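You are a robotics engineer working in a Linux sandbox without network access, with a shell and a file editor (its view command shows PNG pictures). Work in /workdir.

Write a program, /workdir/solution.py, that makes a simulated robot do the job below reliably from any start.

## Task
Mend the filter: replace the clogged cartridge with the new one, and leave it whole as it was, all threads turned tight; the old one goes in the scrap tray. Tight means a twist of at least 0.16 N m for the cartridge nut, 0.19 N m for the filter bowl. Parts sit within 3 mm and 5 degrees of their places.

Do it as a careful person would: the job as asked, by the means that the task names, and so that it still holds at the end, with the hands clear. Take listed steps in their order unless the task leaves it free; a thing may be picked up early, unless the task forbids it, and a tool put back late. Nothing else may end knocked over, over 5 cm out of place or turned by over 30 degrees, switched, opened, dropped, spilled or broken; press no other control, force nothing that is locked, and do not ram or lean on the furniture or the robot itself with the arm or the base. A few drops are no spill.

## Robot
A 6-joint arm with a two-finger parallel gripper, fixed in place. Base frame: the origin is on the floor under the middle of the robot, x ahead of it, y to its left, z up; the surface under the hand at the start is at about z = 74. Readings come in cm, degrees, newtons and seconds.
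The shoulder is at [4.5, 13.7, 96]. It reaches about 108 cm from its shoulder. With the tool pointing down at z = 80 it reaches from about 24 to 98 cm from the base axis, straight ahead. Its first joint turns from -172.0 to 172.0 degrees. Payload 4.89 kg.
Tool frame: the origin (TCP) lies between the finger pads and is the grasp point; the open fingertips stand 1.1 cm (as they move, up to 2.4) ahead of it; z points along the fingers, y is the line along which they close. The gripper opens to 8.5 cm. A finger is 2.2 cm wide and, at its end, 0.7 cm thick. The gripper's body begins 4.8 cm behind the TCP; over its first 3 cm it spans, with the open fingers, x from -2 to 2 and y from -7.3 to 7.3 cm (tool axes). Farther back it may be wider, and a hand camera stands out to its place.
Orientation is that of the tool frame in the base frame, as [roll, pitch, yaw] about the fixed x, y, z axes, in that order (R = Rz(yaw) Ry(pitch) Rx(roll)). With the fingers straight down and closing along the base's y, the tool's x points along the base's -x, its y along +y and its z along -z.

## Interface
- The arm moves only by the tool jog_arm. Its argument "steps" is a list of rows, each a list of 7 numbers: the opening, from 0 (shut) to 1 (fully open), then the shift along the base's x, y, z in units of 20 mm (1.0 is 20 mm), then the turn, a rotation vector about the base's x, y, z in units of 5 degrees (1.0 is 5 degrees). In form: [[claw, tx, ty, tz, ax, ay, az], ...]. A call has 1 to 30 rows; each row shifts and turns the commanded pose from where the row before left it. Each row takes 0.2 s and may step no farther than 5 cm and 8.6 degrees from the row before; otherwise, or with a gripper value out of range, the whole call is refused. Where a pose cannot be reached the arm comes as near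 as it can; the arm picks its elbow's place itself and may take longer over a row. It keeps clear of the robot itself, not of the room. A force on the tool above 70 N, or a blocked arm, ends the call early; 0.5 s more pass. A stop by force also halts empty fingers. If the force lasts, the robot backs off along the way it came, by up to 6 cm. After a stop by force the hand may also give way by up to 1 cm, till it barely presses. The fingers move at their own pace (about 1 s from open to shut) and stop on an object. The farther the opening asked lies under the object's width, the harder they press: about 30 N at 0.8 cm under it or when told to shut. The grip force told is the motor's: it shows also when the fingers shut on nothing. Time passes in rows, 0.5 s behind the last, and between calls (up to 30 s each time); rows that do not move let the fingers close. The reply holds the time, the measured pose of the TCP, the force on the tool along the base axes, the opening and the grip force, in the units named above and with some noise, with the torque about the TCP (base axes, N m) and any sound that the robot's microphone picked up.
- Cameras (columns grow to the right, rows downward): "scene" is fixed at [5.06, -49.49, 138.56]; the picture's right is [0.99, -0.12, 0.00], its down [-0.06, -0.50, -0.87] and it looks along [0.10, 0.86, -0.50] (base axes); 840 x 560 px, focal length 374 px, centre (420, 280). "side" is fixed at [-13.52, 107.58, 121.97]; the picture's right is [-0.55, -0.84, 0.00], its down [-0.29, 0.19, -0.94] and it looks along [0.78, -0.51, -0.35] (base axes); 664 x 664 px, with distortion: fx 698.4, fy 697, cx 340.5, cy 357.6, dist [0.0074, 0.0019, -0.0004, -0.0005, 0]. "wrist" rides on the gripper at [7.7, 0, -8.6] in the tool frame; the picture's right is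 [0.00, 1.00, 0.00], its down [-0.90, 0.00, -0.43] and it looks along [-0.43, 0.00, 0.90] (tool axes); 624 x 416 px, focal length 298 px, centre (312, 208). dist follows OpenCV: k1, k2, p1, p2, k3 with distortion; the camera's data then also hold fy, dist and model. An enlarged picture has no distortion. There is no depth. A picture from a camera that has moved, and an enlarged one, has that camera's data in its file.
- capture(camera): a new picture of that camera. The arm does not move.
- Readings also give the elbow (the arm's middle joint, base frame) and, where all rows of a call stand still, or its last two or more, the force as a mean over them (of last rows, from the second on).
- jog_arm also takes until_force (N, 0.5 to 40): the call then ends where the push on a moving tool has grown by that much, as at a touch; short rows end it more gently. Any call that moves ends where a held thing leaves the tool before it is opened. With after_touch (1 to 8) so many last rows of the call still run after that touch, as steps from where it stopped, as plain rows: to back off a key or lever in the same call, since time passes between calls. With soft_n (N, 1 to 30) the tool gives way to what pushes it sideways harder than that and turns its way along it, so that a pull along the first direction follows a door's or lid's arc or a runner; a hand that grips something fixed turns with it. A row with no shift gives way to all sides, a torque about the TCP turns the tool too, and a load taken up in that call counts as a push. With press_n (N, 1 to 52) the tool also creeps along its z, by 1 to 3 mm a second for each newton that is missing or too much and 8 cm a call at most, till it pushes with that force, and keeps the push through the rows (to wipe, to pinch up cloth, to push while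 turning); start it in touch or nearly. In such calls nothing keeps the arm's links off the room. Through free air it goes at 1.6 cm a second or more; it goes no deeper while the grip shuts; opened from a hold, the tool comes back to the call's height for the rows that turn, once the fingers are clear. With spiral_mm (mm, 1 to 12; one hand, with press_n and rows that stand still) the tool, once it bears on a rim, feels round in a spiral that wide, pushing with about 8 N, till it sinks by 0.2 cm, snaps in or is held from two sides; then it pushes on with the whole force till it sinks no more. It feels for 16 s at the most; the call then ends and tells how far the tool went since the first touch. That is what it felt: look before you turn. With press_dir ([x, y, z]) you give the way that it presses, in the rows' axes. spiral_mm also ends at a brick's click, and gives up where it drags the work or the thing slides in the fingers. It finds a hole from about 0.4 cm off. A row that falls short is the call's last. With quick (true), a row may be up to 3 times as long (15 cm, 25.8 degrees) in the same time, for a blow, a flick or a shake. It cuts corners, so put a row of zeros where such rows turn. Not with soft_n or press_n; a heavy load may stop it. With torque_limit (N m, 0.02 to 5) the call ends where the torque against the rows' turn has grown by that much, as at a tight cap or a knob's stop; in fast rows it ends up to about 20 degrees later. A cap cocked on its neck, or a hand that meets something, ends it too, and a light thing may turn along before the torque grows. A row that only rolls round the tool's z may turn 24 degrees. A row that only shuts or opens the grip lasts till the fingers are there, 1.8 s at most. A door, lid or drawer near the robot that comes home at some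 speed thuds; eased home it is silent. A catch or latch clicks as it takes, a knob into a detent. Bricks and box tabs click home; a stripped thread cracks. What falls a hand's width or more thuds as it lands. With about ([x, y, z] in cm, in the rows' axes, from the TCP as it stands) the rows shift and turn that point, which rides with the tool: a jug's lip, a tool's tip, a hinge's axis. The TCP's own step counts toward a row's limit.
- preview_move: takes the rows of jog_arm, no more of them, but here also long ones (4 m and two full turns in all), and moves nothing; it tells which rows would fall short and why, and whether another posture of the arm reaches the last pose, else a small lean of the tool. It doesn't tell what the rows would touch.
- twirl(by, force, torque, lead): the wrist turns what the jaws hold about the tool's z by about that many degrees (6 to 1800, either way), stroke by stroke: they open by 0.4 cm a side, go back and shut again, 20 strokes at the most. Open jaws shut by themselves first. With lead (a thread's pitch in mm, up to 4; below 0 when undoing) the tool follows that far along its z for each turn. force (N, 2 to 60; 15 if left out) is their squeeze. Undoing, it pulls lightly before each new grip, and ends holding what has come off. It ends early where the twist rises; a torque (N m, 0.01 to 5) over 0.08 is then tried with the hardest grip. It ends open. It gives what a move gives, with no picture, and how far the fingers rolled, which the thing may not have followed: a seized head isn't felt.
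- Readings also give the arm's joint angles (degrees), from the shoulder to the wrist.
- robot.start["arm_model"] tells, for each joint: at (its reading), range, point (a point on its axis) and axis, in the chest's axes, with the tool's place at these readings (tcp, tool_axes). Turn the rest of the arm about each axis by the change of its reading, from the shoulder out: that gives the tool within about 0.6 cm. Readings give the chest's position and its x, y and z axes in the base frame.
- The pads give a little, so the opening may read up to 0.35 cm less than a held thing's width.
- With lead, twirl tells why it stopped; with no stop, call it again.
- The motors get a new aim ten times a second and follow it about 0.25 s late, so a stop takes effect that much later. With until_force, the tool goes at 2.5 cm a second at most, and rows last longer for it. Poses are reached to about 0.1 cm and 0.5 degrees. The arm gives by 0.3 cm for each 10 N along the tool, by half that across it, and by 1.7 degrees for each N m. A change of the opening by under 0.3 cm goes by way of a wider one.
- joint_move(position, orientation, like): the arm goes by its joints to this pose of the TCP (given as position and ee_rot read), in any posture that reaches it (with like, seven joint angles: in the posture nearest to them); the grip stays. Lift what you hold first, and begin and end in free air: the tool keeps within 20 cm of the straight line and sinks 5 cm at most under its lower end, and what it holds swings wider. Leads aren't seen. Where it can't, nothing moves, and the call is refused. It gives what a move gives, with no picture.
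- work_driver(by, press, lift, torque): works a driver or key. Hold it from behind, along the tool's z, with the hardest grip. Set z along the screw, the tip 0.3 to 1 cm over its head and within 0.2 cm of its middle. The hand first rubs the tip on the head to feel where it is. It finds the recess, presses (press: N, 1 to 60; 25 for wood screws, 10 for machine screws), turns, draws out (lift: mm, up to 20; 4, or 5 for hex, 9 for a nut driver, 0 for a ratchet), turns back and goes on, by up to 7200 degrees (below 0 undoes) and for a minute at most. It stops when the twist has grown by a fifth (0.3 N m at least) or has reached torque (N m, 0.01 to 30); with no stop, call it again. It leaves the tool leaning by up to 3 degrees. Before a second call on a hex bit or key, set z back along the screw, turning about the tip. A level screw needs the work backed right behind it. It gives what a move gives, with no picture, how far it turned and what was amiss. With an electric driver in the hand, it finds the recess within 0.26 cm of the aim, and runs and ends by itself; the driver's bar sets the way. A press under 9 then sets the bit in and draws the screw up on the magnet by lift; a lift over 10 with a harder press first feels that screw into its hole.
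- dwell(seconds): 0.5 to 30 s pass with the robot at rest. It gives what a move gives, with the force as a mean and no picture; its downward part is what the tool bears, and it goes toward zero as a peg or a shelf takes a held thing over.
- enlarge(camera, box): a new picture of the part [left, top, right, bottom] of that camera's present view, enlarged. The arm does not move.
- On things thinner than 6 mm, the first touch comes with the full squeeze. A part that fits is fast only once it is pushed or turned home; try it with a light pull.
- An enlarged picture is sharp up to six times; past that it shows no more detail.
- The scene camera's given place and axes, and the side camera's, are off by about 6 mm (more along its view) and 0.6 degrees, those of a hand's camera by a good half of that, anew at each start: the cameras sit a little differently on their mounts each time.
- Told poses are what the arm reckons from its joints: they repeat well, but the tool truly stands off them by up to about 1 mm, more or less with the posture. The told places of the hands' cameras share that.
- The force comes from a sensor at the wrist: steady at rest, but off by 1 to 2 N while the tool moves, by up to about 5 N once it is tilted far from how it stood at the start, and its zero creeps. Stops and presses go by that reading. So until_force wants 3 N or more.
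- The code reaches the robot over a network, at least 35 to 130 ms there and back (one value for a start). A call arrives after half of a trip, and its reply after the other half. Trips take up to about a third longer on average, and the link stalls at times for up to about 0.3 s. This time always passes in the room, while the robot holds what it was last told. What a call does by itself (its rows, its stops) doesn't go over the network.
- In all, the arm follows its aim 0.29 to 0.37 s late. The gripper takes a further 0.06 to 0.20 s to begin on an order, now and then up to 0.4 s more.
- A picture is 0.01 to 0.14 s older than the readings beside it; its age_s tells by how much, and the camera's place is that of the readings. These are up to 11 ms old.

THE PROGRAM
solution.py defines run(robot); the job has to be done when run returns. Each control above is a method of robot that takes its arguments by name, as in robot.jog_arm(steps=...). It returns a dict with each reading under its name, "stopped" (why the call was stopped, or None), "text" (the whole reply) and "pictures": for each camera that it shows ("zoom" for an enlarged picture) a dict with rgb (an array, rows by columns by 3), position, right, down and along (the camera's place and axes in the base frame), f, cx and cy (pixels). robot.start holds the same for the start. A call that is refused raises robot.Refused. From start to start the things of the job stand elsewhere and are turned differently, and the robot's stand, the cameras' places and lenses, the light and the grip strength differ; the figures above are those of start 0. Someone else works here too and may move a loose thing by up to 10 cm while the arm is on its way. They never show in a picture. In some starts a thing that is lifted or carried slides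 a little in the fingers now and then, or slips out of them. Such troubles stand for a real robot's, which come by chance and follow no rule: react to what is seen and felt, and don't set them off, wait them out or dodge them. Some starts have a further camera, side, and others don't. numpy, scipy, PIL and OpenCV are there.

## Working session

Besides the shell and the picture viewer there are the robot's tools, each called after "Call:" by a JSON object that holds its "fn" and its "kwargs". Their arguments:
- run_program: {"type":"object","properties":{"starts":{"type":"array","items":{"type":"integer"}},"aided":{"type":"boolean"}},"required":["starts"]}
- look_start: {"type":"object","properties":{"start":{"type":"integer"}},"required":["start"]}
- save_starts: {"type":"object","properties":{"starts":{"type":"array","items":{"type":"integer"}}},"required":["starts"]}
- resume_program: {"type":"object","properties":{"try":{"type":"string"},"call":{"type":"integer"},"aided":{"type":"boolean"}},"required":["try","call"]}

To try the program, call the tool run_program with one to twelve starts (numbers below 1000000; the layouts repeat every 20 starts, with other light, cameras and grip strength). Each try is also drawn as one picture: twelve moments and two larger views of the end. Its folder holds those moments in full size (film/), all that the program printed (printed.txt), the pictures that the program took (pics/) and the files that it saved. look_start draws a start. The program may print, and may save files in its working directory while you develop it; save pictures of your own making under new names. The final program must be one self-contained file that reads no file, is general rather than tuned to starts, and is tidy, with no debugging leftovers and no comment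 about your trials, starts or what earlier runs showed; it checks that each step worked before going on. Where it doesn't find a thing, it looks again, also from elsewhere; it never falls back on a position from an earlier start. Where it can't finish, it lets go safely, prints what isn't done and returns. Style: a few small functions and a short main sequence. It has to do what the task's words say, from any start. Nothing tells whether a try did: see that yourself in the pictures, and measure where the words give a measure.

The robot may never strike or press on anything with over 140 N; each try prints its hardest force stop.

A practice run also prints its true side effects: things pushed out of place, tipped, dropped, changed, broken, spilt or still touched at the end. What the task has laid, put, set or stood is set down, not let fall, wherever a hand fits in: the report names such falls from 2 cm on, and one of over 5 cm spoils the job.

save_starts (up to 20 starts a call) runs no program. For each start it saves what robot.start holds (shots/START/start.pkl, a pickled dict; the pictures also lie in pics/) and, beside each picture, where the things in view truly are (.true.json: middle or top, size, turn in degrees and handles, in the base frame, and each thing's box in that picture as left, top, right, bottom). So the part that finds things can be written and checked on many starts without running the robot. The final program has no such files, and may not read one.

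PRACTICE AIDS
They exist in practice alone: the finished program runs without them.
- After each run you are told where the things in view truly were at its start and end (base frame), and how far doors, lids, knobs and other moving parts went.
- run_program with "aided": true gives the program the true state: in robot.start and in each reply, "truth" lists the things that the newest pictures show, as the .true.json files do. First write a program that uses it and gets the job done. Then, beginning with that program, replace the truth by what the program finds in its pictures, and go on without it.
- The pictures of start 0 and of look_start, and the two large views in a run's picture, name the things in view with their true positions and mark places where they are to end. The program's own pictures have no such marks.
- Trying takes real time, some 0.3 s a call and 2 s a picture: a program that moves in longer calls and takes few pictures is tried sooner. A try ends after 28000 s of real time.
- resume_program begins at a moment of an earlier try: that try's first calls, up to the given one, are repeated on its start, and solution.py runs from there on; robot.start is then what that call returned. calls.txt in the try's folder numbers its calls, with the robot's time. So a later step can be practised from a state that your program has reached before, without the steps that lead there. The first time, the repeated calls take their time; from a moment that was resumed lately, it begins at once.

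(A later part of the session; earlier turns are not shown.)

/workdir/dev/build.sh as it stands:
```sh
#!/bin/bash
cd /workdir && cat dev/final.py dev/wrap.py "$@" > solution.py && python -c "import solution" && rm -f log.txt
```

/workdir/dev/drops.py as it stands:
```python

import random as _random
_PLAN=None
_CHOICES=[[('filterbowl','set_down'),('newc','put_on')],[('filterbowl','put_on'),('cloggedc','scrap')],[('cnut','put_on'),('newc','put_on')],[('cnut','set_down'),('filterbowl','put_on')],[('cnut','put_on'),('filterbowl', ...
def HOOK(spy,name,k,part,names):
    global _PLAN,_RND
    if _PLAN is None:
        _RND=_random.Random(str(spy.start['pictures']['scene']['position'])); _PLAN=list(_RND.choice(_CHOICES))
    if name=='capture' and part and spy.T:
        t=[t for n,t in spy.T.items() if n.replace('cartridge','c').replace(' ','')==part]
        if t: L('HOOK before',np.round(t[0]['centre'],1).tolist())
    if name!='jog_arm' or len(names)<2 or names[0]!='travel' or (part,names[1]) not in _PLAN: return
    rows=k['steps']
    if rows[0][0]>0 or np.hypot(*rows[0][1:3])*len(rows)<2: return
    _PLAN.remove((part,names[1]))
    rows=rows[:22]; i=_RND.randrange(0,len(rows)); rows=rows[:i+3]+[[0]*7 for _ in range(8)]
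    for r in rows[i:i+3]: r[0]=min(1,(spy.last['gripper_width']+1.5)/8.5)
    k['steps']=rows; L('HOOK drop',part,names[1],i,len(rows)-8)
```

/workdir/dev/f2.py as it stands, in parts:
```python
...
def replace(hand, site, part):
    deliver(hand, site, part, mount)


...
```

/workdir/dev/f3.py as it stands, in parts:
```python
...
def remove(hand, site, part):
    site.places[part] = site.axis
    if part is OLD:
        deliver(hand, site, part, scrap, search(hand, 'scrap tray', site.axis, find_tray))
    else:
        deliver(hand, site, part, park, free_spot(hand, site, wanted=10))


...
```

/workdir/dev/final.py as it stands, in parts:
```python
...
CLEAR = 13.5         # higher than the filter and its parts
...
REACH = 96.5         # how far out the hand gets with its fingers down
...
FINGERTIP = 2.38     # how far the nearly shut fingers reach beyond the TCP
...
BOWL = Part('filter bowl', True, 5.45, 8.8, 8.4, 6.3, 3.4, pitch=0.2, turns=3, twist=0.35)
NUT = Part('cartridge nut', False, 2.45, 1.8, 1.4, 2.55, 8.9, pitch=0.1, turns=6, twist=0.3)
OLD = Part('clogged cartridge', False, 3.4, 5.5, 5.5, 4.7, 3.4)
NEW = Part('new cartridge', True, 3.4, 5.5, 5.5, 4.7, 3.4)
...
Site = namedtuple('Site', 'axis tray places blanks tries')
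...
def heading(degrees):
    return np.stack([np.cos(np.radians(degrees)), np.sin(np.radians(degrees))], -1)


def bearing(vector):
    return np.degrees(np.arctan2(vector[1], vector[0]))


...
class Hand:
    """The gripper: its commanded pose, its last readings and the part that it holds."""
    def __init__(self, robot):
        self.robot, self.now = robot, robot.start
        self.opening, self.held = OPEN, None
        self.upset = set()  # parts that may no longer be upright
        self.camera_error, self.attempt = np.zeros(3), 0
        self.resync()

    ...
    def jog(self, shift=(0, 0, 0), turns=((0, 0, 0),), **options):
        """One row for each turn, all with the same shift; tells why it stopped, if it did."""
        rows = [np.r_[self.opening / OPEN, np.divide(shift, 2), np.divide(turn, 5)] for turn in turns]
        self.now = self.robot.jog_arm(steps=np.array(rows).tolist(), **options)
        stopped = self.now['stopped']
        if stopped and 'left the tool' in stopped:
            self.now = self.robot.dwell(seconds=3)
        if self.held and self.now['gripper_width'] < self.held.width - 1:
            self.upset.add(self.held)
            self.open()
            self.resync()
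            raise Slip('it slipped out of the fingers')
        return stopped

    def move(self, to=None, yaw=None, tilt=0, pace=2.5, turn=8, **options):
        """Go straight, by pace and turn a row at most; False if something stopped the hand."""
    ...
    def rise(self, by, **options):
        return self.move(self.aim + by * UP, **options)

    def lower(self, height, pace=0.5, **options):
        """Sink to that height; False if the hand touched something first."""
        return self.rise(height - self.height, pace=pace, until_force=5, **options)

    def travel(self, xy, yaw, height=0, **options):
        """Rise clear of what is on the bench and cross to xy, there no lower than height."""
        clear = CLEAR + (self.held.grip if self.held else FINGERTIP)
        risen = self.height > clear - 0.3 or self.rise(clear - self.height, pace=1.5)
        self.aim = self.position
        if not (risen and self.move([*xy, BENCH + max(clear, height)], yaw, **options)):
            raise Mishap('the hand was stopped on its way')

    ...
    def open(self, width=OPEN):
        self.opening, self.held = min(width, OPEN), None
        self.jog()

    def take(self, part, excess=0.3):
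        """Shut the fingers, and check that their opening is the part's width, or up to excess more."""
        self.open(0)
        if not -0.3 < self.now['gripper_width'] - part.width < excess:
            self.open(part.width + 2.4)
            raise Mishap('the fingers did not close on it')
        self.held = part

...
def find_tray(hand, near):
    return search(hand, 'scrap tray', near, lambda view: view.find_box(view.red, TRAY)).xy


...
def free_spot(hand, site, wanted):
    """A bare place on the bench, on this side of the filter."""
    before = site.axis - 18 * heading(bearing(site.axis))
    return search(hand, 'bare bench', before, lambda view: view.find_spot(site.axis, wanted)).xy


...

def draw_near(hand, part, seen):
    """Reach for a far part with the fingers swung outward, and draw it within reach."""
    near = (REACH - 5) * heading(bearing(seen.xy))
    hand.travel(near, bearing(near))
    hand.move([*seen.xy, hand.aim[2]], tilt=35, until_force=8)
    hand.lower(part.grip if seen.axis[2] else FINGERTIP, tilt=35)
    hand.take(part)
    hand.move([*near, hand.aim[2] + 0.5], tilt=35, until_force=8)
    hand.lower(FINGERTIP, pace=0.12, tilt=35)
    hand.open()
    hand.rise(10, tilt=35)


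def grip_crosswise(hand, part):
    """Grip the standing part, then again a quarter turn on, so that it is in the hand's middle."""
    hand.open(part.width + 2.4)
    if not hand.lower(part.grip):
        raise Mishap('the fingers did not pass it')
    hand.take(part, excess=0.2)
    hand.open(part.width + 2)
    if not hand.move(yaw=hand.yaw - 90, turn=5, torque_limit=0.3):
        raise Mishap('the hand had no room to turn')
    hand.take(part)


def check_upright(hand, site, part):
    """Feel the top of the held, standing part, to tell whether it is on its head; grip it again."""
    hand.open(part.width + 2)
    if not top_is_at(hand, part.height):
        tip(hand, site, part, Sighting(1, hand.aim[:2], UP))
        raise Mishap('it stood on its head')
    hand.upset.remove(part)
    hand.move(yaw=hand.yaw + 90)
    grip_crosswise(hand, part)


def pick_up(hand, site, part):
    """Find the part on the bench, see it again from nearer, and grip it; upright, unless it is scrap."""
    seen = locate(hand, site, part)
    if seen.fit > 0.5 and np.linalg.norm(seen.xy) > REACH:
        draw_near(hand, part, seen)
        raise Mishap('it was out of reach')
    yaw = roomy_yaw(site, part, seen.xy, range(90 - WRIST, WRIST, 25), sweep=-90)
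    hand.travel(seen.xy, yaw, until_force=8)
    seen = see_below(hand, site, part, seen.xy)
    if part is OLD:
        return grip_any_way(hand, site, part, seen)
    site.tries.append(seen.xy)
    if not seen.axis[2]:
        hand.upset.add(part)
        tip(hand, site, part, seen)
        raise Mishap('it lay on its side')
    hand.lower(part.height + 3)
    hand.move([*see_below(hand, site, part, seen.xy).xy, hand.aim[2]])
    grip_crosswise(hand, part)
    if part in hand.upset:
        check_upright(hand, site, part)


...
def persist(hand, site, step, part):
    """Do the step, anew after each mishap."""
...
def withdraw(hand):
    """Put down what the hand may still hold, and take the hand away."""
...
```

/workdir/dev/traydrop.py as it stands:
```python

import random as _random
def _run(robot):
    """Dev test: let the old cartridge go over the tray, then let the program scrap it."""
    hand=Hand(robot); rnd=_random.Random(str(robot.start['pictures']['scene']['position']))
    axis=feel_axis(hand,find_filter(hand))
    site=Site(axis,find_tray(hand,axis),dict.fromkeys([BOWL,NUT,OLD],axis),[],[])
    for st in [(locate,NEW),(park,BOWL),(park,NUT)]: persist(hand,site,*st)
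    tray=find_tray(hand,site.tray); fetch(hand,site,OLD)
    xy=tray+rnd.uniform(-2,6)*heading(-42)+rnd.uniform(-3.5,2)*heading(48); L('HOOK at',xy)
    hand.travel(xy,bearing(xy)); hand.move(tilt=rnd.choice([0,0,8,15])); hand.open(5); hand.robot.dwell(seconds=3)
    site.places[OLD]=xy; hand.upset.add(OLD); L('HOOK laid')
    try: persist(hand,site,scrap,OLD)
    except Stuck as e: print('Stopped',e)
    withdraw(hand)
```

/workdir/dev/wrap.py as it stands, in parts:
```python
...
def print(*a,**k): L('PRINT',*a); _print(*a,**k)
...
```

View /workdir/runs/040_start243/film.png

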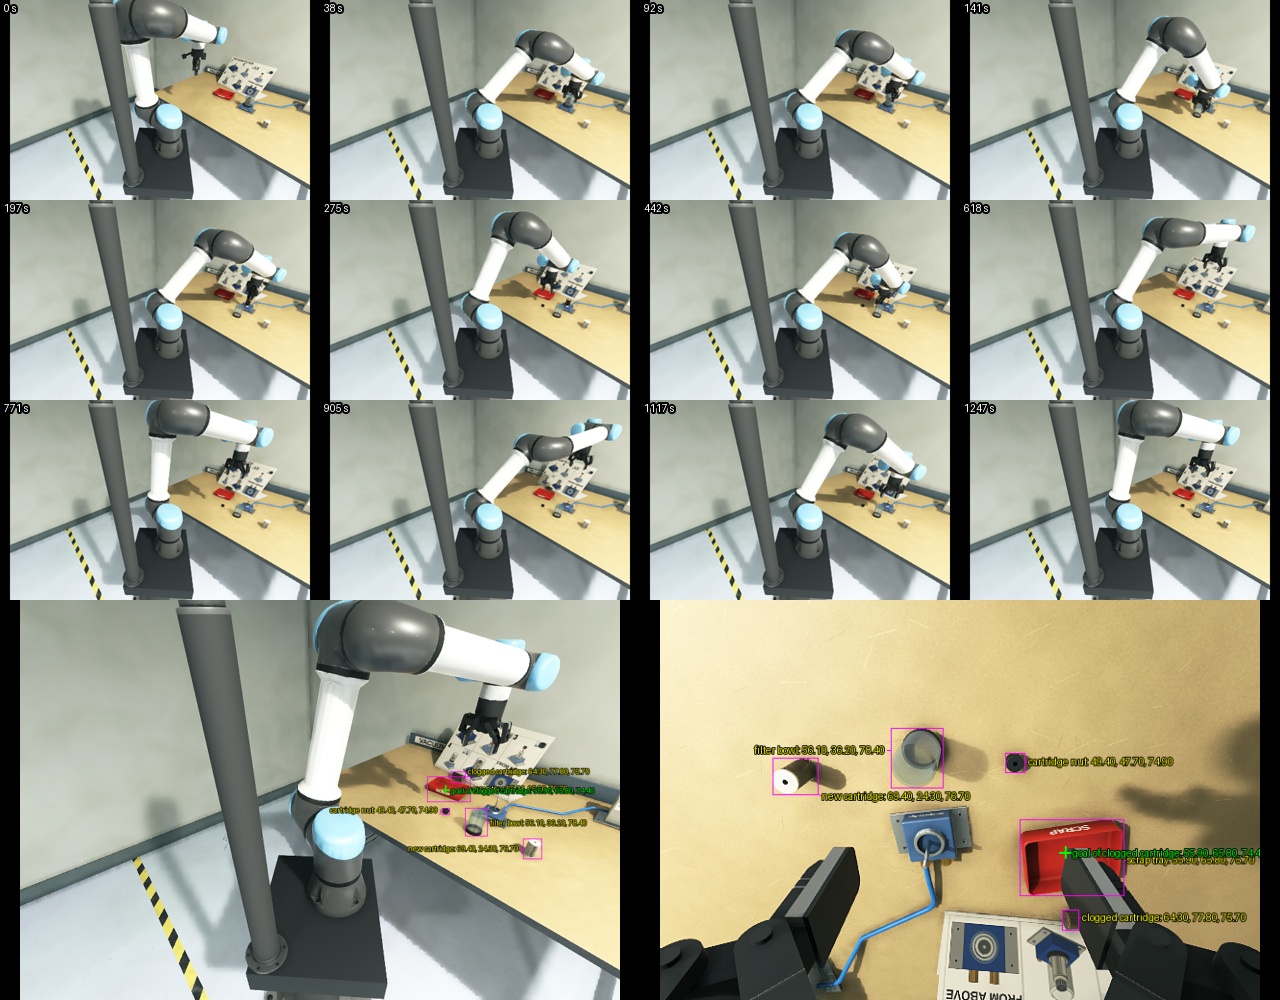

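```bash
cd /workdir && cp dev/final.py dev/final_v7.py && python - <<'EOF'
s=open('dev/final.py').read()
old='''    hand.lower(part.grip if seen.axis[2] else FINGERTIP, tilt=35)
    hand.take(part)
'''
new='''    hand.lower(part.grip if seen.axis[2] else FINGERTIP, tilt=35)
    hand.take(part._replace(width=min(part.width, part.height)), excess=3)  # across or end to end
'''
assert s.count(old)==1
s=s.replace(old,new)
old='''    if seen.fit > 0.5 and np.linalg.norm(seen.xy) > REACH:
'''
new='''    if seen.fit > 0.5 - 0.03 * hand.attempt and np.linalg.norm(seen.xy) > REACH:
'''
assert s.count(old)==1
s=s.replace(old,new)
open('dev/final.py','w').write(s)
EOF
cat > dev/res243.py <<'EOF'

def _run(robot):
    hand=Hand(robot); hand.opening=5
    axis=np.array([66.44,45.26])
    site=Site(axis,np.array([55.9,66.0]),{BOWL:np.array([56.1,36.2]),NUT:np.array([49.4,47.7]),NEW:np.array([69.4,24.3]),OLD:np.array([58.35,64.35])},[],[])
    hand.upset.add(OLD)
    try: persist(hand,site,scrap,OLD)
    except Stuck as e: print('Stopped',e)
    withdraw(hand)
EOF
dev/build.sh dev/res243.py; sed -n 168,174p runs/040_start243/calls.txt | cut -c1-160
```

```text
168 297.9 s jog_arm
169 298.8 s jog_arm
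170 300.0 s jog_arm
171 303.6 s dwell
172 305.4 s jog_arm
173 306.9 s jog_arm
174 306.9 s capture
```

Call:
{"fn": "resume_program", "kwargs": {"try": "040_start243", "call": 171, "aided": true}}

```text
start 243: the program ran to its end; ended at 536 s after 93 calls; force stops 0; side effects: none; picture: runs/041_start243/film.png
truly, at the start (base frame, cm): new cartridge middle [69.4, 24.3, 76.7], turned -125.0 degrees; cartridge nut middle [66.5, 45.3, 83.8], turned -45.0 degrees; filter bowl middle [66.5, 45.3, 81.8], turned -45.0 degrees; clogged cartridge middle [66.5, 45.3, 80.1], turned -45.0 degrees; scrap top [55.9, 65.8, 74.4], turned -42.0 degrees
truly, at the end (base frame, cm): new cartridge middle [69.4, 24.3, 76.7], turned -125.0 degrees; cartridge nut middle [49.4, 47.7, 74.9], turned -87.0 degrees; filter bowl middle [56.1, 36.2, 78.4], turned 5.0 degrees; clogged cartridge middle [54.6, 64.5, 76.0], turned -40.0 degrees; scrap top [54.3, 63.9, 74.4], turned -41.0 degrees; scrap tray middle [54.3, 63.9, 75.7], turned -41.0 degrees
clogged cartridge: it was out of reach
clogged cartridge: the fingers did not close on it
clogged cartridge: the fingers did not close on it
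```

```bash
cd /workdir && grep -v "look<\|overlook<search\|= find_part" runs/041_start243/log.txt | cut -c1-230 | head -70
```

```text
   = find_box [1.0, [55.79, 66.13], None] cpu0.0
   = tray_filling 0.0 cpu0.1
24 cloggedc travel<draw_near<pick_up t356.6 p[58.34, 70.37, 89.89] r[-179.8, -0.5, -129.6] F[-0.7, -0.6, -0.4] Tz0.0 w8.48 g0
25 cloggedc draw_near<pick_up<fetch t361.1 p[64.46, 77.85, 89.93] r[-179.9, 34.5, -129.6] F[-1.4, -0.6, -1.8] Tz-0.07 w8.48 g0
26 cloggedc lower<draw_near<pick_up t367.4 p[64.47, 77.84, 76.46] r[-179.9, 34.6, -129.6] F[-1.2, -0.5, -1.4] Tz-0.06 w8.48 g0
27 cloggedc open<take<draw_near t369.7 p[64.46, 77.78, 76.54] r[-179.7, 34.8, -129.7] F[-1.07, -0.29, 0.49] Tz-0.07 w5.53 g41
28 cloggedc draw_near<pick_up<fetch t374.2 p[58.36, 70.48, 76.98] r[-179.7, 34.7, -129.7] F[-1.1, 0.1, -2.1] Tz-0.09 w5.53 g40
29 cloggedc lower<draw_near<pick_up t376.1 p[58.37, 70.47, 76.63] r[179.6, 34.7, -130.0] F[-1.2, -0.4, 3.1] Tz-0.07 w5.53 g40
30 cloggedc open<draw_near<pick_up t377.9 p[58.36, 70.47, 76.63] r[179.6, 34.7, -130.1] F[-0.86, -0.26, -1.67] Tz-0.04 w8.52 g0
31 cloggedc draw_near<pick_up<fetch t379.4 p[58.37, 70.47, 86.32] r[180.0, 34.5, -129.9] F[-0.7, -0.3, -1.9] Tz-0.07 w8.52 g0
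PRINT clogged cartridge: it was out of reach
   = find_box [0.92, [53.94, 64.09], None] cpu0.0
   = tray_filling 0.0 cpu0.0
39 cloggedc travel<pick_up<fetch t400.5 p[60.45, 72.31, 90.71] r[179.8, -0.1, 167.8] F[-0.4, -0.3, 0.0] Tz-0.01 w8.52 g0 out of reach, approached as far as the arm can: row 20 (row 20: joint 3 at its end (1 is at the shoulder); sh
41 cloggedc travel<grip_fallen<grip_any_way t404.5 p[60.35, 72.62, 90.26] r[-180.0, 0.4, -94.3] F[-0.3, 0.0, -0.3] Tz-0.02 w8.52 g0 out of reach, approached as far as the arm can: row 13 (row 13: joint 3 at its end (1 is at the sh
42 cloggedc open<grip_fallen<grip_any_way t405.8 p[60.35, 72.62, 90.26] r[-180.0, 0.4, -94.3] F[-0.52, -0.44, -0.31] Tz-0.01 w7.51 g0
43 cloggedc lower<grip_fallen<grip_any_way t412.0 p[60.32, 72.61, 76.57] r[-180.0, -0.1, -94.3] F[-0.3, -0.1, 0.4] Tz0.01 w7.51 g0
44 cloggedc open<take<grip_fallen t414.1 p[60.33, 72.61, 76.62] r[-180.0, -0.1, -94.3] F[-0.28, -0.44, 0.37] Tz-0.01 w6.36 g41
45 cloggedc open<take<grip_fallen t415.4 p[60.32, 72.61, 76.63] r[-180.0, -0.1, -94.3] F[-0.3, -0.41, 0.09] Tz-0.01 w7.92 g0
PRINT clogged cartridge: the fingers did not close on it
   = find_box [0.91, [54.42, 64.09], None] cpu0.0
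   = tray_filling 0.0 cpu0.0
56 cloggedc travel<pick_up<fetch t448.3 p[59.85, 73.24, 89.73] r[-179.6, -0.3, 25.8] F[-0.8, -0.7, -0.2] Tz-0.03 w8.52 g0
58 cloggedc travel<grip_fallen<grip_any_way t450.2 p[59.98, 73.15, 89.73] r[-179.6, -0.3, 18.0] F[-0.8, -0.5, -0.2] Tz-0.04 w8.52 g0 out of reach, approached as far as the arm can: row 2 (row 2: joint 3 at its end (1 is at the sho
59 cloggedc open<grip_fallen<grip_any_way t451.5 p[59.98, 73.15, 89.73] r[-179.6, -0.3, 18.1] F[-0.63, -0.37, 0.08] Tz-0.02 w5.41 g0
60 cloggedc lower<grip_fallen<grip_any_way t456.8 p[59.95, 73.19, 79.12] r[179.8, -0.2, 18.1] F[-0.7, -0.7, 0.6] Tz0.0 w5.41 g0 stopped in row 24: the force on the tool changed by as much as was asked; the commanded pose now lies 
61 cloggedc open<take<grip_fallen t458.2 p[59.95, 73.21, 79.68] r[-179.9, -0.4, 18.0] F[-1.0, -0.54, 3.85] Tz-0.02 w0.0 g13 stopped in row 1: the held thing left the tool; the commanded pose is now the measured one
62 cloggedc open<take<grip_fallen t461.8 p[59.95, 73.2, 79.68] r[180.0, -0.3, 18.0] F[-0.69, 0.28, 5.79] Tz-0.03 w0.0 g32
63 cloggedc open<take<grip_fallen t463.9 p[59.94, 73.19, 79.7] r[180.0, -0.3, 18.0] F[-0.54, -0.22, 0.28] Tz-0.02 w5.8 g0
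PRINT clogged cartridge: the fingers did not close on it
   = find_box [0.83, [53.93, 64.78], None] cpu0.0
   = tray_filling 0.0 cpu0.0
72 cloggedc travel<pick_up<fetch t491.1 p[61.33, 71.78, 90.51] r[179.7, 0.1, -173.7] F[-1.0, -1.0, 0.0] Tz-0.01 w8.48 g0 out of reach, approached as far as the arm can: row 12 (row 12: joint 3 at its end (1 is at the shoulder); sh
74 cloggedc travel<grip_fallen<grip_any_way t493.1 p[61.14, 72.15, 90.03] r[179.6, 0.1, 172.2] F[-0.3, -0.9, 0.1] Tz-0.02 w8.48 g0 out of reach, approached as far as the arm can: row 3 (row 3: joint 3 at its end (1 is at the shoul
75 cloggedc open<grip_fallen<grip_any_way t494.6 p[61.14, 72.15, 90.03] r[179.6, 0.1, 172.2] F[-0.42, -0.81, -0.02] Tz-0.03 w5.41 g0
76 cloggedc lower<grip_fallen<grip_any_way t500.6 p[61.11, 72.15, 76.52] r[-179.9, 0.2, 172.2] F[-0.5, -0.1, 0.1] Tz-0.02 w5.41 g0
77 cloggedc open<take<grip_fallen t502.1 p[61.11, 72.14, 76.54] r[-179.9, 0.2, 172.2] F[-0.67, -0.58, 0.26] Tz-0.01 w3.28 g41
78 cloggedc travel<scrap t504.9 p[60.93, 72.04, 90.66] r[179.9, 0.4, 172.2] F[-0.7, -0.3, -0.4] Tz-0.03 w3.28 g42 out of reach, approached as far as the arm can: row 11 (row 11: joint 3 at its end (1 is at the shoulder); sho
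79 cloggedc travel<scrap t507.3 p[54.05, 64.73, 92.21] r[-179.9, -0.2, -129.9] F[-0.4, -0.1, 0.2] Tz-0.02 w3.28 g41
   = find_box [0.85, [54.39, 64.28], None] cpu0.0
81 cloggedc travel<set_down<scrap t508.3 p[54.34, 64.32, 92.15] r[179.9, -0.2, -130.0] F[-0.5, -0.3, -0.3] Tz-0.02 w3.28 g41
82 cloggedc lower<set_down<scrap t513.5 p[54.34, 64.31, 81.14] r[179.9, -0.2, -130.5] F[-0.6, -0.7, 0.0] Tz-0.01 w3.28 g42
83 cloggedc lower<set_down<scrap t520.2 p[54.37, 64.26, 77.53] r[179.9, -0.2, -130.5] F[-0.3, -0.6, -0.5] Tz-0.01 w3.28 g43
84 cloggedc lower<set_down<scrap t522.5 p[54.35, 64.26, 76.95] r[180.0, 0.1, -130.5] F[-0.6, -0.8, 0.6] Tz-0.03 w3.28 g42 stopped in row 9: the force on the tool changed by as much as was asked; the commanded pose now lies on the 
85 cloggedc open<set_down<scrap t523.7 p[54.34, 64.26, 76.95] r[180.0, 0.1, -130.5] F[-0.6, -0.63, -0.04] Tz-0.02 w5.85 g0
86 cloggedc travel<set_down<scrap t526.2 p[54.35, 64.29, 89.93] r[180.0, 0.1, -130.5] F[-1.1, 0.1, -0.1] Tz-0.02 w5.85 g0
87 cloggedc travel<set_down<scrap t527.1 p[54.35, 64.29, 89.89] r[180.0, 0.1, -130.5] F[-0.7, -0.3, -0.5] Tz-0.02 w5.85 g0
   = find_box [0.97, [53.92, 64.77], None] cpu0.0
   = tray_filling 18.94 cpu0.0
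```

```bash
cd /workdir && cat dev/farput.py; grep -n "draw_near" runs/039_start344/log.txt | cut -c1-220; grep -l "out of reach" runs/03*/printed.txt
```

```text
import random as _random
def _run(robot):
    hand=Hand(robot); rnd=_random.Random(str(robot.start['pictures']['scene']['position']))
    axis=feel_axis(hand,find_filter(hand)); site=Site(axis,dict.fromkeys([BOWL,NUT,OLD],axis),[])
    part=rnd.choice([NEW,NEW,BOWL,NUT])
    if part is not NEW:
        persist(hand,site,locate,NEW); persist(hand,site,park,BOWL)
    if part is NUT: persist(hand,site,park,NUT)
    xy=locate(hand,site,part).xy; way=bearing(xy)
    if part is not NEW or np.linalg.norm(xy)<75: way=bearing(axis)-rnd.uniform(16,24)
    persist(hand,site,pick_up,part); set_down(hand,site,part,80*heading(way))
    to=rnd.uniform(97,105)*heading(way); L('HOOK to',part.name,to,np.linalg.norm(to))
    hand.open(); hand.move(tilt=35); hand.lower(part.grip,tilt=35); hand.take(part); hand.move([*to,hand.aim[2]+0.5],tilt=35,until_force=8); hand.lower(FINGERTIP,pace=0.12,tilt=35); hand.open(); hand.rise(10,tilt=35)
    hand.move([*85*heading(way),hand.aim[2]+5]); site.places[part]=92*heading(way)
    persist(hand,site,pick_up,part); L('HOOK holding',hand.held); withdraw(hand)
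218:187 newc travel<draw_near<pick_up t346.9 p[82.7, 39.03, 89.99] r[179.7, 0.0, -154.9] F[0.2, -0.4, 0.4] Tz0.02 w8.52 g0
219:188 newc draw_near<pick_up<fetch t351.2 p[90.93, 42.93, 89.98] r[179.9, 34.7, -154.9] F[-0.4, -0.5, -0.8] Tz0.09 w8.52 g0
220:189 newc lower<draw_near<pick_up t356.4 p[90.9, 42.89, 78.72] r[179.9, 34.7, -154.9] F[-0.2, 0.8, -0.3] Tz0.01 w8.52 g0
221:190 newc open<take<draw_near t358.1 p[90.94, 42.93, 78.7] r[-179.9, 35.0, -154.8] F[-0.18, 0.61, -0.35] Tz-0.01 w3.28 g30
222:191 newc draw_near<pick_up<fetch t362.3 p[82.62, 39.05, 79.14] r[-179.9, 35.0, -154.8] F[0.7, 0.5, -1.2] Tz0.06 w3.28 g30
223:192 newc lower<draw_near<pick_up t364.5 p[82.7, 39.06, 78.72] r[-179.9, 35.0, -154.8] F[-0.5, 0.4, -0.3] Tz0.02 w3.28 g30 stopped in row 8: the force on the tool changed by as much as was asked; the commanded pose no
224:193 newc open<draw_near<pick_up t366.2 p[82.7, 39.06, 78.72] r[-179.9, 35.0, -154.8] F[-0.33, 0.58, -0.47] Tz-0.01 w8.52 g0
225:194 newc draw_near<pick_up<fetch t367.6 p[82.67, 39.08, 88.69] r[-179.9, 34.9, -154.8] F[0.1, 0.8, -1.5] Tz-0.02 w8.52 g0
runs/033_start266/printed.txt
runs/039_start344/printed.txt
```

```bash
cd /workdir && python - <<'EOF'
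import re
s=open('dev/final.py').read()
a=s.index('def draw_near('); b=s.index('def grip_crosswise(')
s=s[:a]+'''def bring_near(hand, site, part, seen):
    """Reach for a far part with the fingers swung outward, and bring it to a free spot."""
    spot = free_spot(hand, site, wanted=14)
    height = part.grip if seen.axis[2] else FINGERTIP
    hand.travel((REACH - 5) * heading(bearing(seen.xy)), bearing(seen.xy))
    hand.move([*seen.xy, hand.aim[2]], tilt=35, until_force=8)
    hand.lower(height, tilt=35)
    hand.take(part._replace(width=min(part.width, part.height)), excess=3)  # across or end to end
    hand.rise(CLEAR, pace=1.5, tilt=35)
    hand.move([*spot, hand.aim[2]], bearing(spot), tilt=35)
    site.places[part] = spot
    if hand.lower(height + 1, tilt=35):
        hand.lower(FINGERTIP, pace=0.12, tilt=35)
    hand.open()
    hand.rise(10, tilt=35)


'''+s[b:]
s=s.replace("draw_near(hand, part, seen)","bring_near(hand, site, part, seen)")
s=s.replace("self.upset = set()  # parts that may no longer be upright","self.upset = set()  # names of the parts that may no longer be upright")
s=s.replace("self.upset.add(self.held)","self.upset.add(self.held.name)")
s=s.replace("hand.upset.add(part)","hand.upset.add(part.name)").replace("hand.upset.remove(part)","hand.upset.remove(part.name)").replace("part in hand.upset","part.name in hand.upset")
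open('dev/final.py','w').write(s)
for f in ['dev/res243.py','dev/traydrop.py','dev/drops.py','dev/oldput.py']:
    t=open(f).read()
    t=re.sub(r"upset\.add\((OLD|part)\)",r"upset.add(\1.name)",t)
    open(f,'w').write(t)
t=open('dev/farput.py').read()
t=t.replace("site=Site(axis,dict.fromkeys([BOWL,NUT,OLD],axis),[])","site=Site(axis,find_tray(hand,axis),dict.fromkeys([BOWL,NUT,OLD],axis),[],[])")
open('dev/farput.py','w').write(t)
EOF
grep -n "upset" dev/final.py dev/drops.py dev/oldput.py | cut -c1-150; dev/build.sh dev/farput.py
```

```text
dev/final.py:235:        self.upset = set()  # names of the parts that may no longer be upright
dev/final.py:269:            self.upset.add(self.held.name)
dev/final.py:601:    hand.upset.remove(part.name)
dev/final.py:619:        hand.upset.add(part.name)
dev/final.py:625:    if part.name in hand.upset:
dev/final.py:685:    if part.name in hand.upset and not hand.held and tray_filling(hand, tray) > 0.7 * end_face:
dev/final.py:701:        hand.upset.add(part.name)
dev/oldput.py:23:    site.places[OLD]=xy; hand.upset.add(OLD.name); L('HOOK laid')
```

Call:
{"fn": "run_program", "kwargs": {"starts": [240,241,242,243,244,245,246,247,248,249,250,251], "aided": true}}

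```text
start 240: the program ran to its end; ended at 153 s after 77 calls; force stops 0; side effects: none; picture: runs/042_start240/film.png
truly, at the start (base frame, cm): new cartridge middle [59.7, 44.3, 76.7], turned 164.0 degrees; cartridge nut middle [62.9, 55.9, 83.8], turned -45.0 degrees; filter bowl middle [62.9, 55.9, 81.8], turned -45.0 degrees; clogged cartridge middle [62.9, 55.9, 80.1], turned -45.0 degrees; scrap top [52.3, 76.4, 74.4], turned -42.0 degrees
truly, at the end (base frame, cm): new cartridge middle [66.0, 48.2, 77.0], turned 177.0 degrees; cartridge nut middle [62.9, 55.9, 83.8], turned -45.0 degrees; filter bowl middle [62.9, 55.9, 81.8], turned -45.0 degrees; clogged cartridge middle [62.9, 55.9, 80.1], turned -45.0 degrees; scrap top [52.3, 76.4, 74.4], turned -42.0 degrees

start 241: the program ran to its end; ended at 211 s after 92 calls; force stops 0; side effects: none; picture: runs/042_start241/film.png
truly, at the start (base frame, cm): new cartridge middle [79.4, 37.8, 76.7], turned 1.0 degrees; cartridge nut middle [62.9, 41.7, 83.8], turned -45.0 degrees; filter bowl middle [62.9, 41.7, 81.8], turned -45.0 degrees; clogged cartridge middle [62.9, 41.7, 80.1], turned -45.0 degrees; scrap top [52.3, 62.2, 74.4], turned -42.0 degrees; scrap tray middle [52.3, 62.2, 75.7], turned -42.0 degrees
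truly, at the end (base frame, cm): new cartridge middle [51.0, 28.8, 76.7], turned 42.0 degrees; cartridge nut middle [62.9, 41.7, 83.8], turned -45.0 degrees; filter bowl middle [62.9, 41.7, 81.8], turned -45.0 degrees; clogged cartridge middle [62.9, 41.7, 80.1], turned -45.0 degrees; scrap top [52.3, 62.2, 74.4], turned -42.0 degrees
new cartridge: it was out of reach

start 242: the program ran to its end; ended at 212 s after 92 calls; force stops 0; side effects: none; picture: runs/042_start242/film.png
truly, at the start (base frame, cm): new cartridge middle [89.3, 33.8, 76.7], turned 28.0 degrees; cartridge nut middle [70.0, 41.7, 83.8], turned -45.0 degrees; filter bowl middle [70.0, 41.7, 81.8], turned -45.0 degrees; clogged cartridge middle [70.0, 41.7, 80.1], turned -45.0 degrees; scrap top [59.4, 62.2, 74.4], turned -42.0 degrees
truly, at the end (base frame, cm): new cartridge middle [57.7, 28.6, 76.7], turned 68.0 degrees; cartridge nut middle [70.0, 41.7, 83.8], turned -45.0 degrees; filter bowl middle [70.0, 41.7, 81.8], turned -45.0 degrees; clogged cartridge middle [70.0, 41.7, 80.1], turned -45.0 degrees; scrap top [59.4, 62.2, 74.4], turned -42.0 degrees
new cartridge: it was out of reach

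start 243: the program ran to its end; ended at 244 s after 103 calls; force stops 0; side effects: none; picture: runs/042_start243/film.png
truly, at the start (base frame, cm): new cartridge middle [69.4, 24.3, 76.7], turned -125.0 degrees; cartridge nut middle [66.5, 45.3, 83.8], turned -45.0 degrees; filter bowl middle [66.5, 45.3, 81.8], turned -45.0 degrees; clogged cartridge middle [66.5, 45.3, 80.1], turned -45.0 degrees; scrap top [55.9, 65.8, 74.4], turned -42.0 degrees
truly, at the end (base frame, cm): new cartridge middle [52.8, 35.8, 76.7], turned -72.0 degrees; cartridge nut middle [66.5, 45.3, 83.8], turned -45.0 degrees; filter bowl middle [66.5, 45.3, 81.8], turned -45.0 degrees; clogged cartridge middle [66.5, 45.3, 80.1], turned -45.0 degrees; scrap top [55.9, 65.8, 74.4], turned -42.0 degrees
new cartridge: the fingers did not close on it
new cartridge: it was out of reach

start 244: the program ran to its end; ended at 368 s after 201 calls; force stops 0; side effects: none; picture: runs/042_start244/film.png
truly, at the start (base frame, cm): new cartridge middle [84.3, 40.1, 76.7], turned 127.0 degrees; cartridge nut middle [66.5, 45.3, 83.8], turned -45.0 degrees; filter bowl middle [66.5, 45.3, 81.8], turned -45.0 degrees; clogged cartridge middle [66.5, 45.3, 80.1], turned -45.0 degrees; scrap top [55.8, 65.8, 74.4], turned -42.0 degrees; scrap tray middle [55.8, 65.8, 75.7], turned -42.0 degrees
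truly, at the end (base frame, cm): new cartridge middle [84.3, 40.1, 76.7], turned 127.0 degrees; cartridge nut middle [76.6, 24.4, 74.9], turned -75.0 degrees; filter bowl middle [55.9, 36.9, 78.4], turned 2.0 degrees; clogged cartridge middle [66.5, 45.3, 80.1], turned -45.0 degrees; scrap top [55.8, 65.8, 74.4], turned -42.0 degrees

start 245: the program crashed; ended at 566 s after 244 calls; force stops 0; side effects: none; picture: runs/042_start245/film.png
truly, at the start (base frame, cm): new cartridge middle [71.3, 35.8, 76.7], turned 94.0 degrees; cartridge nut middle [77.1, 41.7, 83.8], turned -45.0 degrees; filter bowl middle [77.1, 41.7, 81.8], turned -45.0 degrees; clogged cartridge middle [77.1, 41.7, 80.1], turned -45.0 degrees; scrap top [66.5, 62.2, 74.4], turned -42.0 degrees
truly, at the end (base frame, cm): new cartridge middle [72.9, 36.5, 76.7], turned 132.0 degrees; cartridge nut middle [77.1, 41.7, 83.8], turned -45.0 degrees; filter bowl middle [77.1, 41.7, 81.8], turned -45.0 degrees; clogged cartridge middle [77.1, 41.7, 80.1], turned -45.0 degrees; scrap top [66.5, 62.2, 74.4], turned -42.0 degrees; scrap tray middle [66.5, 62.2, 75.7], turned -42.0 degrees; leaflet middle [89.0, 73.7, 87.3], turned -43.0 degrees
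new cartridge: the hand had no room to turn
new cartridge: the fingers did not pass it
new cartridge: the hand had no room to turn
new cartridge: the hand had no room to turn
new cartridge: the hand had no room to turn
new cartridge: the fingers did not pass it
new cartridge: the fingers did not pass it
new cartridge: the fingers did not pass it
new cartridge: the fingers did not pass it
new cartridge: the fingers did not pass it
new cartridge: the hand had no room to turn
new cartridge: the fingers did not pass it
new cartridge: the fingers did not pass it
new cartridge: the hand had no room to turn
Traceback (most recent call last):
  File "solution.py", line 802, in run
    try: _run(spy)
         ~~~~^^^^^
  File "solution.py", line 819, in _run
    persist(hand,site,pick_up,part); L('HOOK holding',hand.held); withdraw(hand)
    ~~~~~~~^^^^^^^^^^^^^^^^^^^^^^^^
  File "solution.py", line 724, in persist
    raise Stuck(f'too many mishaps with the {part.name}')
<run_path>.Stuck: too many mishaps with the new cartridge

start 246: the program ran to its end; ended at 559 s after 221 calls; force stops 0; side effects: none; picture: runs/042_start246/film.png
truly, at the start (base frame, cm): new cartridge middle [78.2, 31.6, 76.7], turned 150.0 degrees; cartridge nut middle [70.0, 48.8, 83.8], turned -45.0 degrees; filter bowl middle [70.0, 48.8, 81.8], turned -45.0 degrees; clogged cartridge middle [70.0, 48.8, 80.1], turned -45.0 degrees; scrap top [59.4, 69.3, 74.4], turned -42.0 degrees
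truly, at the end (base frame, cm): new cartridge middle [45.0, 59.7, 76.7], turned -173.0 degrees; cartridge nut middle [70.0, 48.8, 83.8], turned -45.0 degrees; filter bowl middle [70.0, 48.8, 81.8], turned -45.0 degrees; clogged cartridge middle [70.0, 48.8, 80.1], turned -45.0 degrees; scrap top [59.4, 69.3, 74.4], turned -42.0 degrees; scrap tray middle [59.4, 69.3, 75.7], turned -42.0 degrees
new cartridge: it slipped out of the fingers
new cartridge: the fingers did not close on it
new cartridge: the fingers did not close on it
new cartridge: the fingers did not close on it
new cartridge: the fingers did not close on it
new cartridge: the fingers did not close on it
new cartridge: the fingers did not close on it
new cartridge: it was out of reach
new cartridge: it lay on its side

start 247: the program ran to its end; ended at 240 s after 101 calls; force stops 0; side effects: none; picture: runs/042_start247/film.png
truly, at the start (base frame, cm): new cartridge middle [75.4, 30.4, 76.7], turned 71.0 degrees; cartridge nut middle [62.9, 41.7, 83.8], turned -45.0 degrees; filter bowl middle [62.9, 41.7, 81.8], turned -45.0 degrees; clogged cartridge middle [62.9, 41.7, 80.1], turned -45.0 degrees; scrap top [52.3, 62.2, 74.4], turned -42.0 degrees
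truly, at the end (base frame, cm): new cartridge middle [49.1, 29.8, 76.7], turned 78.0 degrees; cartridge nut middle [62.9, 41.7, 83.8], turned -45.0 degrees; filter bowl middle [62.9, 41.7, 81.8], turned -45.0 degrees; clogged cartridge middle [62.9, 41.7, 80.1], turned -45.0 degrees; scrap top [52.3, 62.2, 74.4], turned -42.0 degrees
new cartridge: it is not where it was seen
new cartridge: it was out of reach

start 248: the program ran to its end; ended at 222 s after 92 calls; force stops 0; side effects: none; picture: runs/042_start248/film.png
truly, at the start (base frame, cm): new cartridge middle [50.4, 42.6, 76.7], turned 165.0 degrees; cartridge nut middle [62.9, 34.7, 83.8], turned -45.0 degrees; filter bowl middle [62.9, 34.7, 81.8], turned -45.0 degrees; clogged cartridge middle [62.9, 34.7, 80.1], turned -45.0 degrees; scrap top [52.3, 55.2, 74.4], turned -42.0 degrees
truly, at the end (base frame, cm): new cartridge middle [50.4, 22.0, 76.7], turned 157.0 degrees; cartridge nut middle [62.9, 34.7, 83.8], turned -45.0 degrees; filter bowl middle [62.9, 34.7, 81.8], turned -45.0 degrees; clogged cartridge middle [62.9, 34.7, 80.1], turned -45.0 degrees; scrap top [52.3, 55.2, 74.4], turned -42.0 degrees
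new cartridge: it was out of reach

start 249: the program ran to its end; ended at 313 s after 141 calls; force stops 0; side effects: none; picture: runs/042_start249/film.png
truly, at the start (base frame, cm): new cartridge middle [51.1, 36.7, 76.7], turned 43.0 degrees; cartridge nut middle [59.4, 45.3, 83.8], turned -45.0 degrees; filter bowl middle [59.4, 45.3, 81.8], turned -45.0 degrees; clogged cartridge middle [59.4, 45.3, 80.1], turned -45.0 degrees; scrap top [48.8, 65.8, 74.4], turned -42.0 degrees
truly, at the end (base frame, cm): new cartridge middle [51.1, 36.7, 76.7], turned 43.0 degrees; cartridge nut middle [59.4, 45.3, 83.8], turned -45.0 degrees; filter bowl middle [38.3, 46.0, 78.4], turned 51.0 degrees; clogged cartridge middle [59.4, 45.3, 80.1], turned -45.0 degrees; scrap top [48.8, 65.8, 74.4], turned -42.0 degrees
filter bowl: it was out of reach

start 250: the program ran to its end; ended at 349 s after 142 calls; force stops 0; side effects: none; picture: runs/042_start250/film.png
truly, at the start (base frame, cm): new cartridge middle [48.7, 31.0, 76.7], turned 91.0 degrees; cartridge nut middle [55.9, 41.7, 83.8], turned -45.0 degrees; filter bowl middle [55.9, 41.7, 81.8], turned -45.0 degrees; clogged cartridge middle [55.9, 41.7, 80.1], turned -45.0 degrees; scrap top [45.3, 62.2, 74.4], turned -42.0 degrees; scrap tray middle [45.3, 62.2, 75.7], turned -42.0 degrees
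truly, at the end (base frame, cm): new cartridge middle [54.8, 18.7, 76.7], turned 29.0 degrees; cartridge nut middle [55.9, 41.7, 83.8], turned -45.0 degrees; filter bowl middle [55.9, 41.7, 81.8], turned -45.0 degrees; clogged cartridge middle [55.9, 41.7, 80.1], turned -45.0 degrees; scrap top [45.3, 62.2, 74.4], turned -42.0 degrees
new cartridge: the fingers did not close on it
new cartridge: it was out of reach
new cartridge: it lay on its side

start 251: the program ran to its end; ended at 207 s after 92 calls; force stops 0; side effects: none; picture: runs/042_start251/film.png
truly, at the start (base frame, cm): new cartridge middle [54.7, 49.1, 76.7], turned -136.0 degrees; cartridge nut middle [66.5, 52.3, 83.8], turned -45.0 degrees; filter bowl middle [66.5, 52.3, 81.8], turned -45.0 degrees; clogged cartridge middle [66.5, 52.3, 80.1], turned -45.0 degrees; scrap top [55.9, 72.8, 74.4], turned -42.0 degrees
truly, at the end (base frame, cm): new cartridge middle [52.4, 41.3, 76.7], turned -78.0 degrees; cartridge nut middle [66.5, 52.3, 83.8], turned -45.0 degrees; filter bowl middle [66.5, 52.3, 81.8], turned -45.0 degrees; clogged cartridge middle [66.5, 52.3, 80.1], turned -45.0 degrees; scrap top [55.9, 72.8, 74.4], turned -42.0 degrees
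new cartridge: it was out of reach
```

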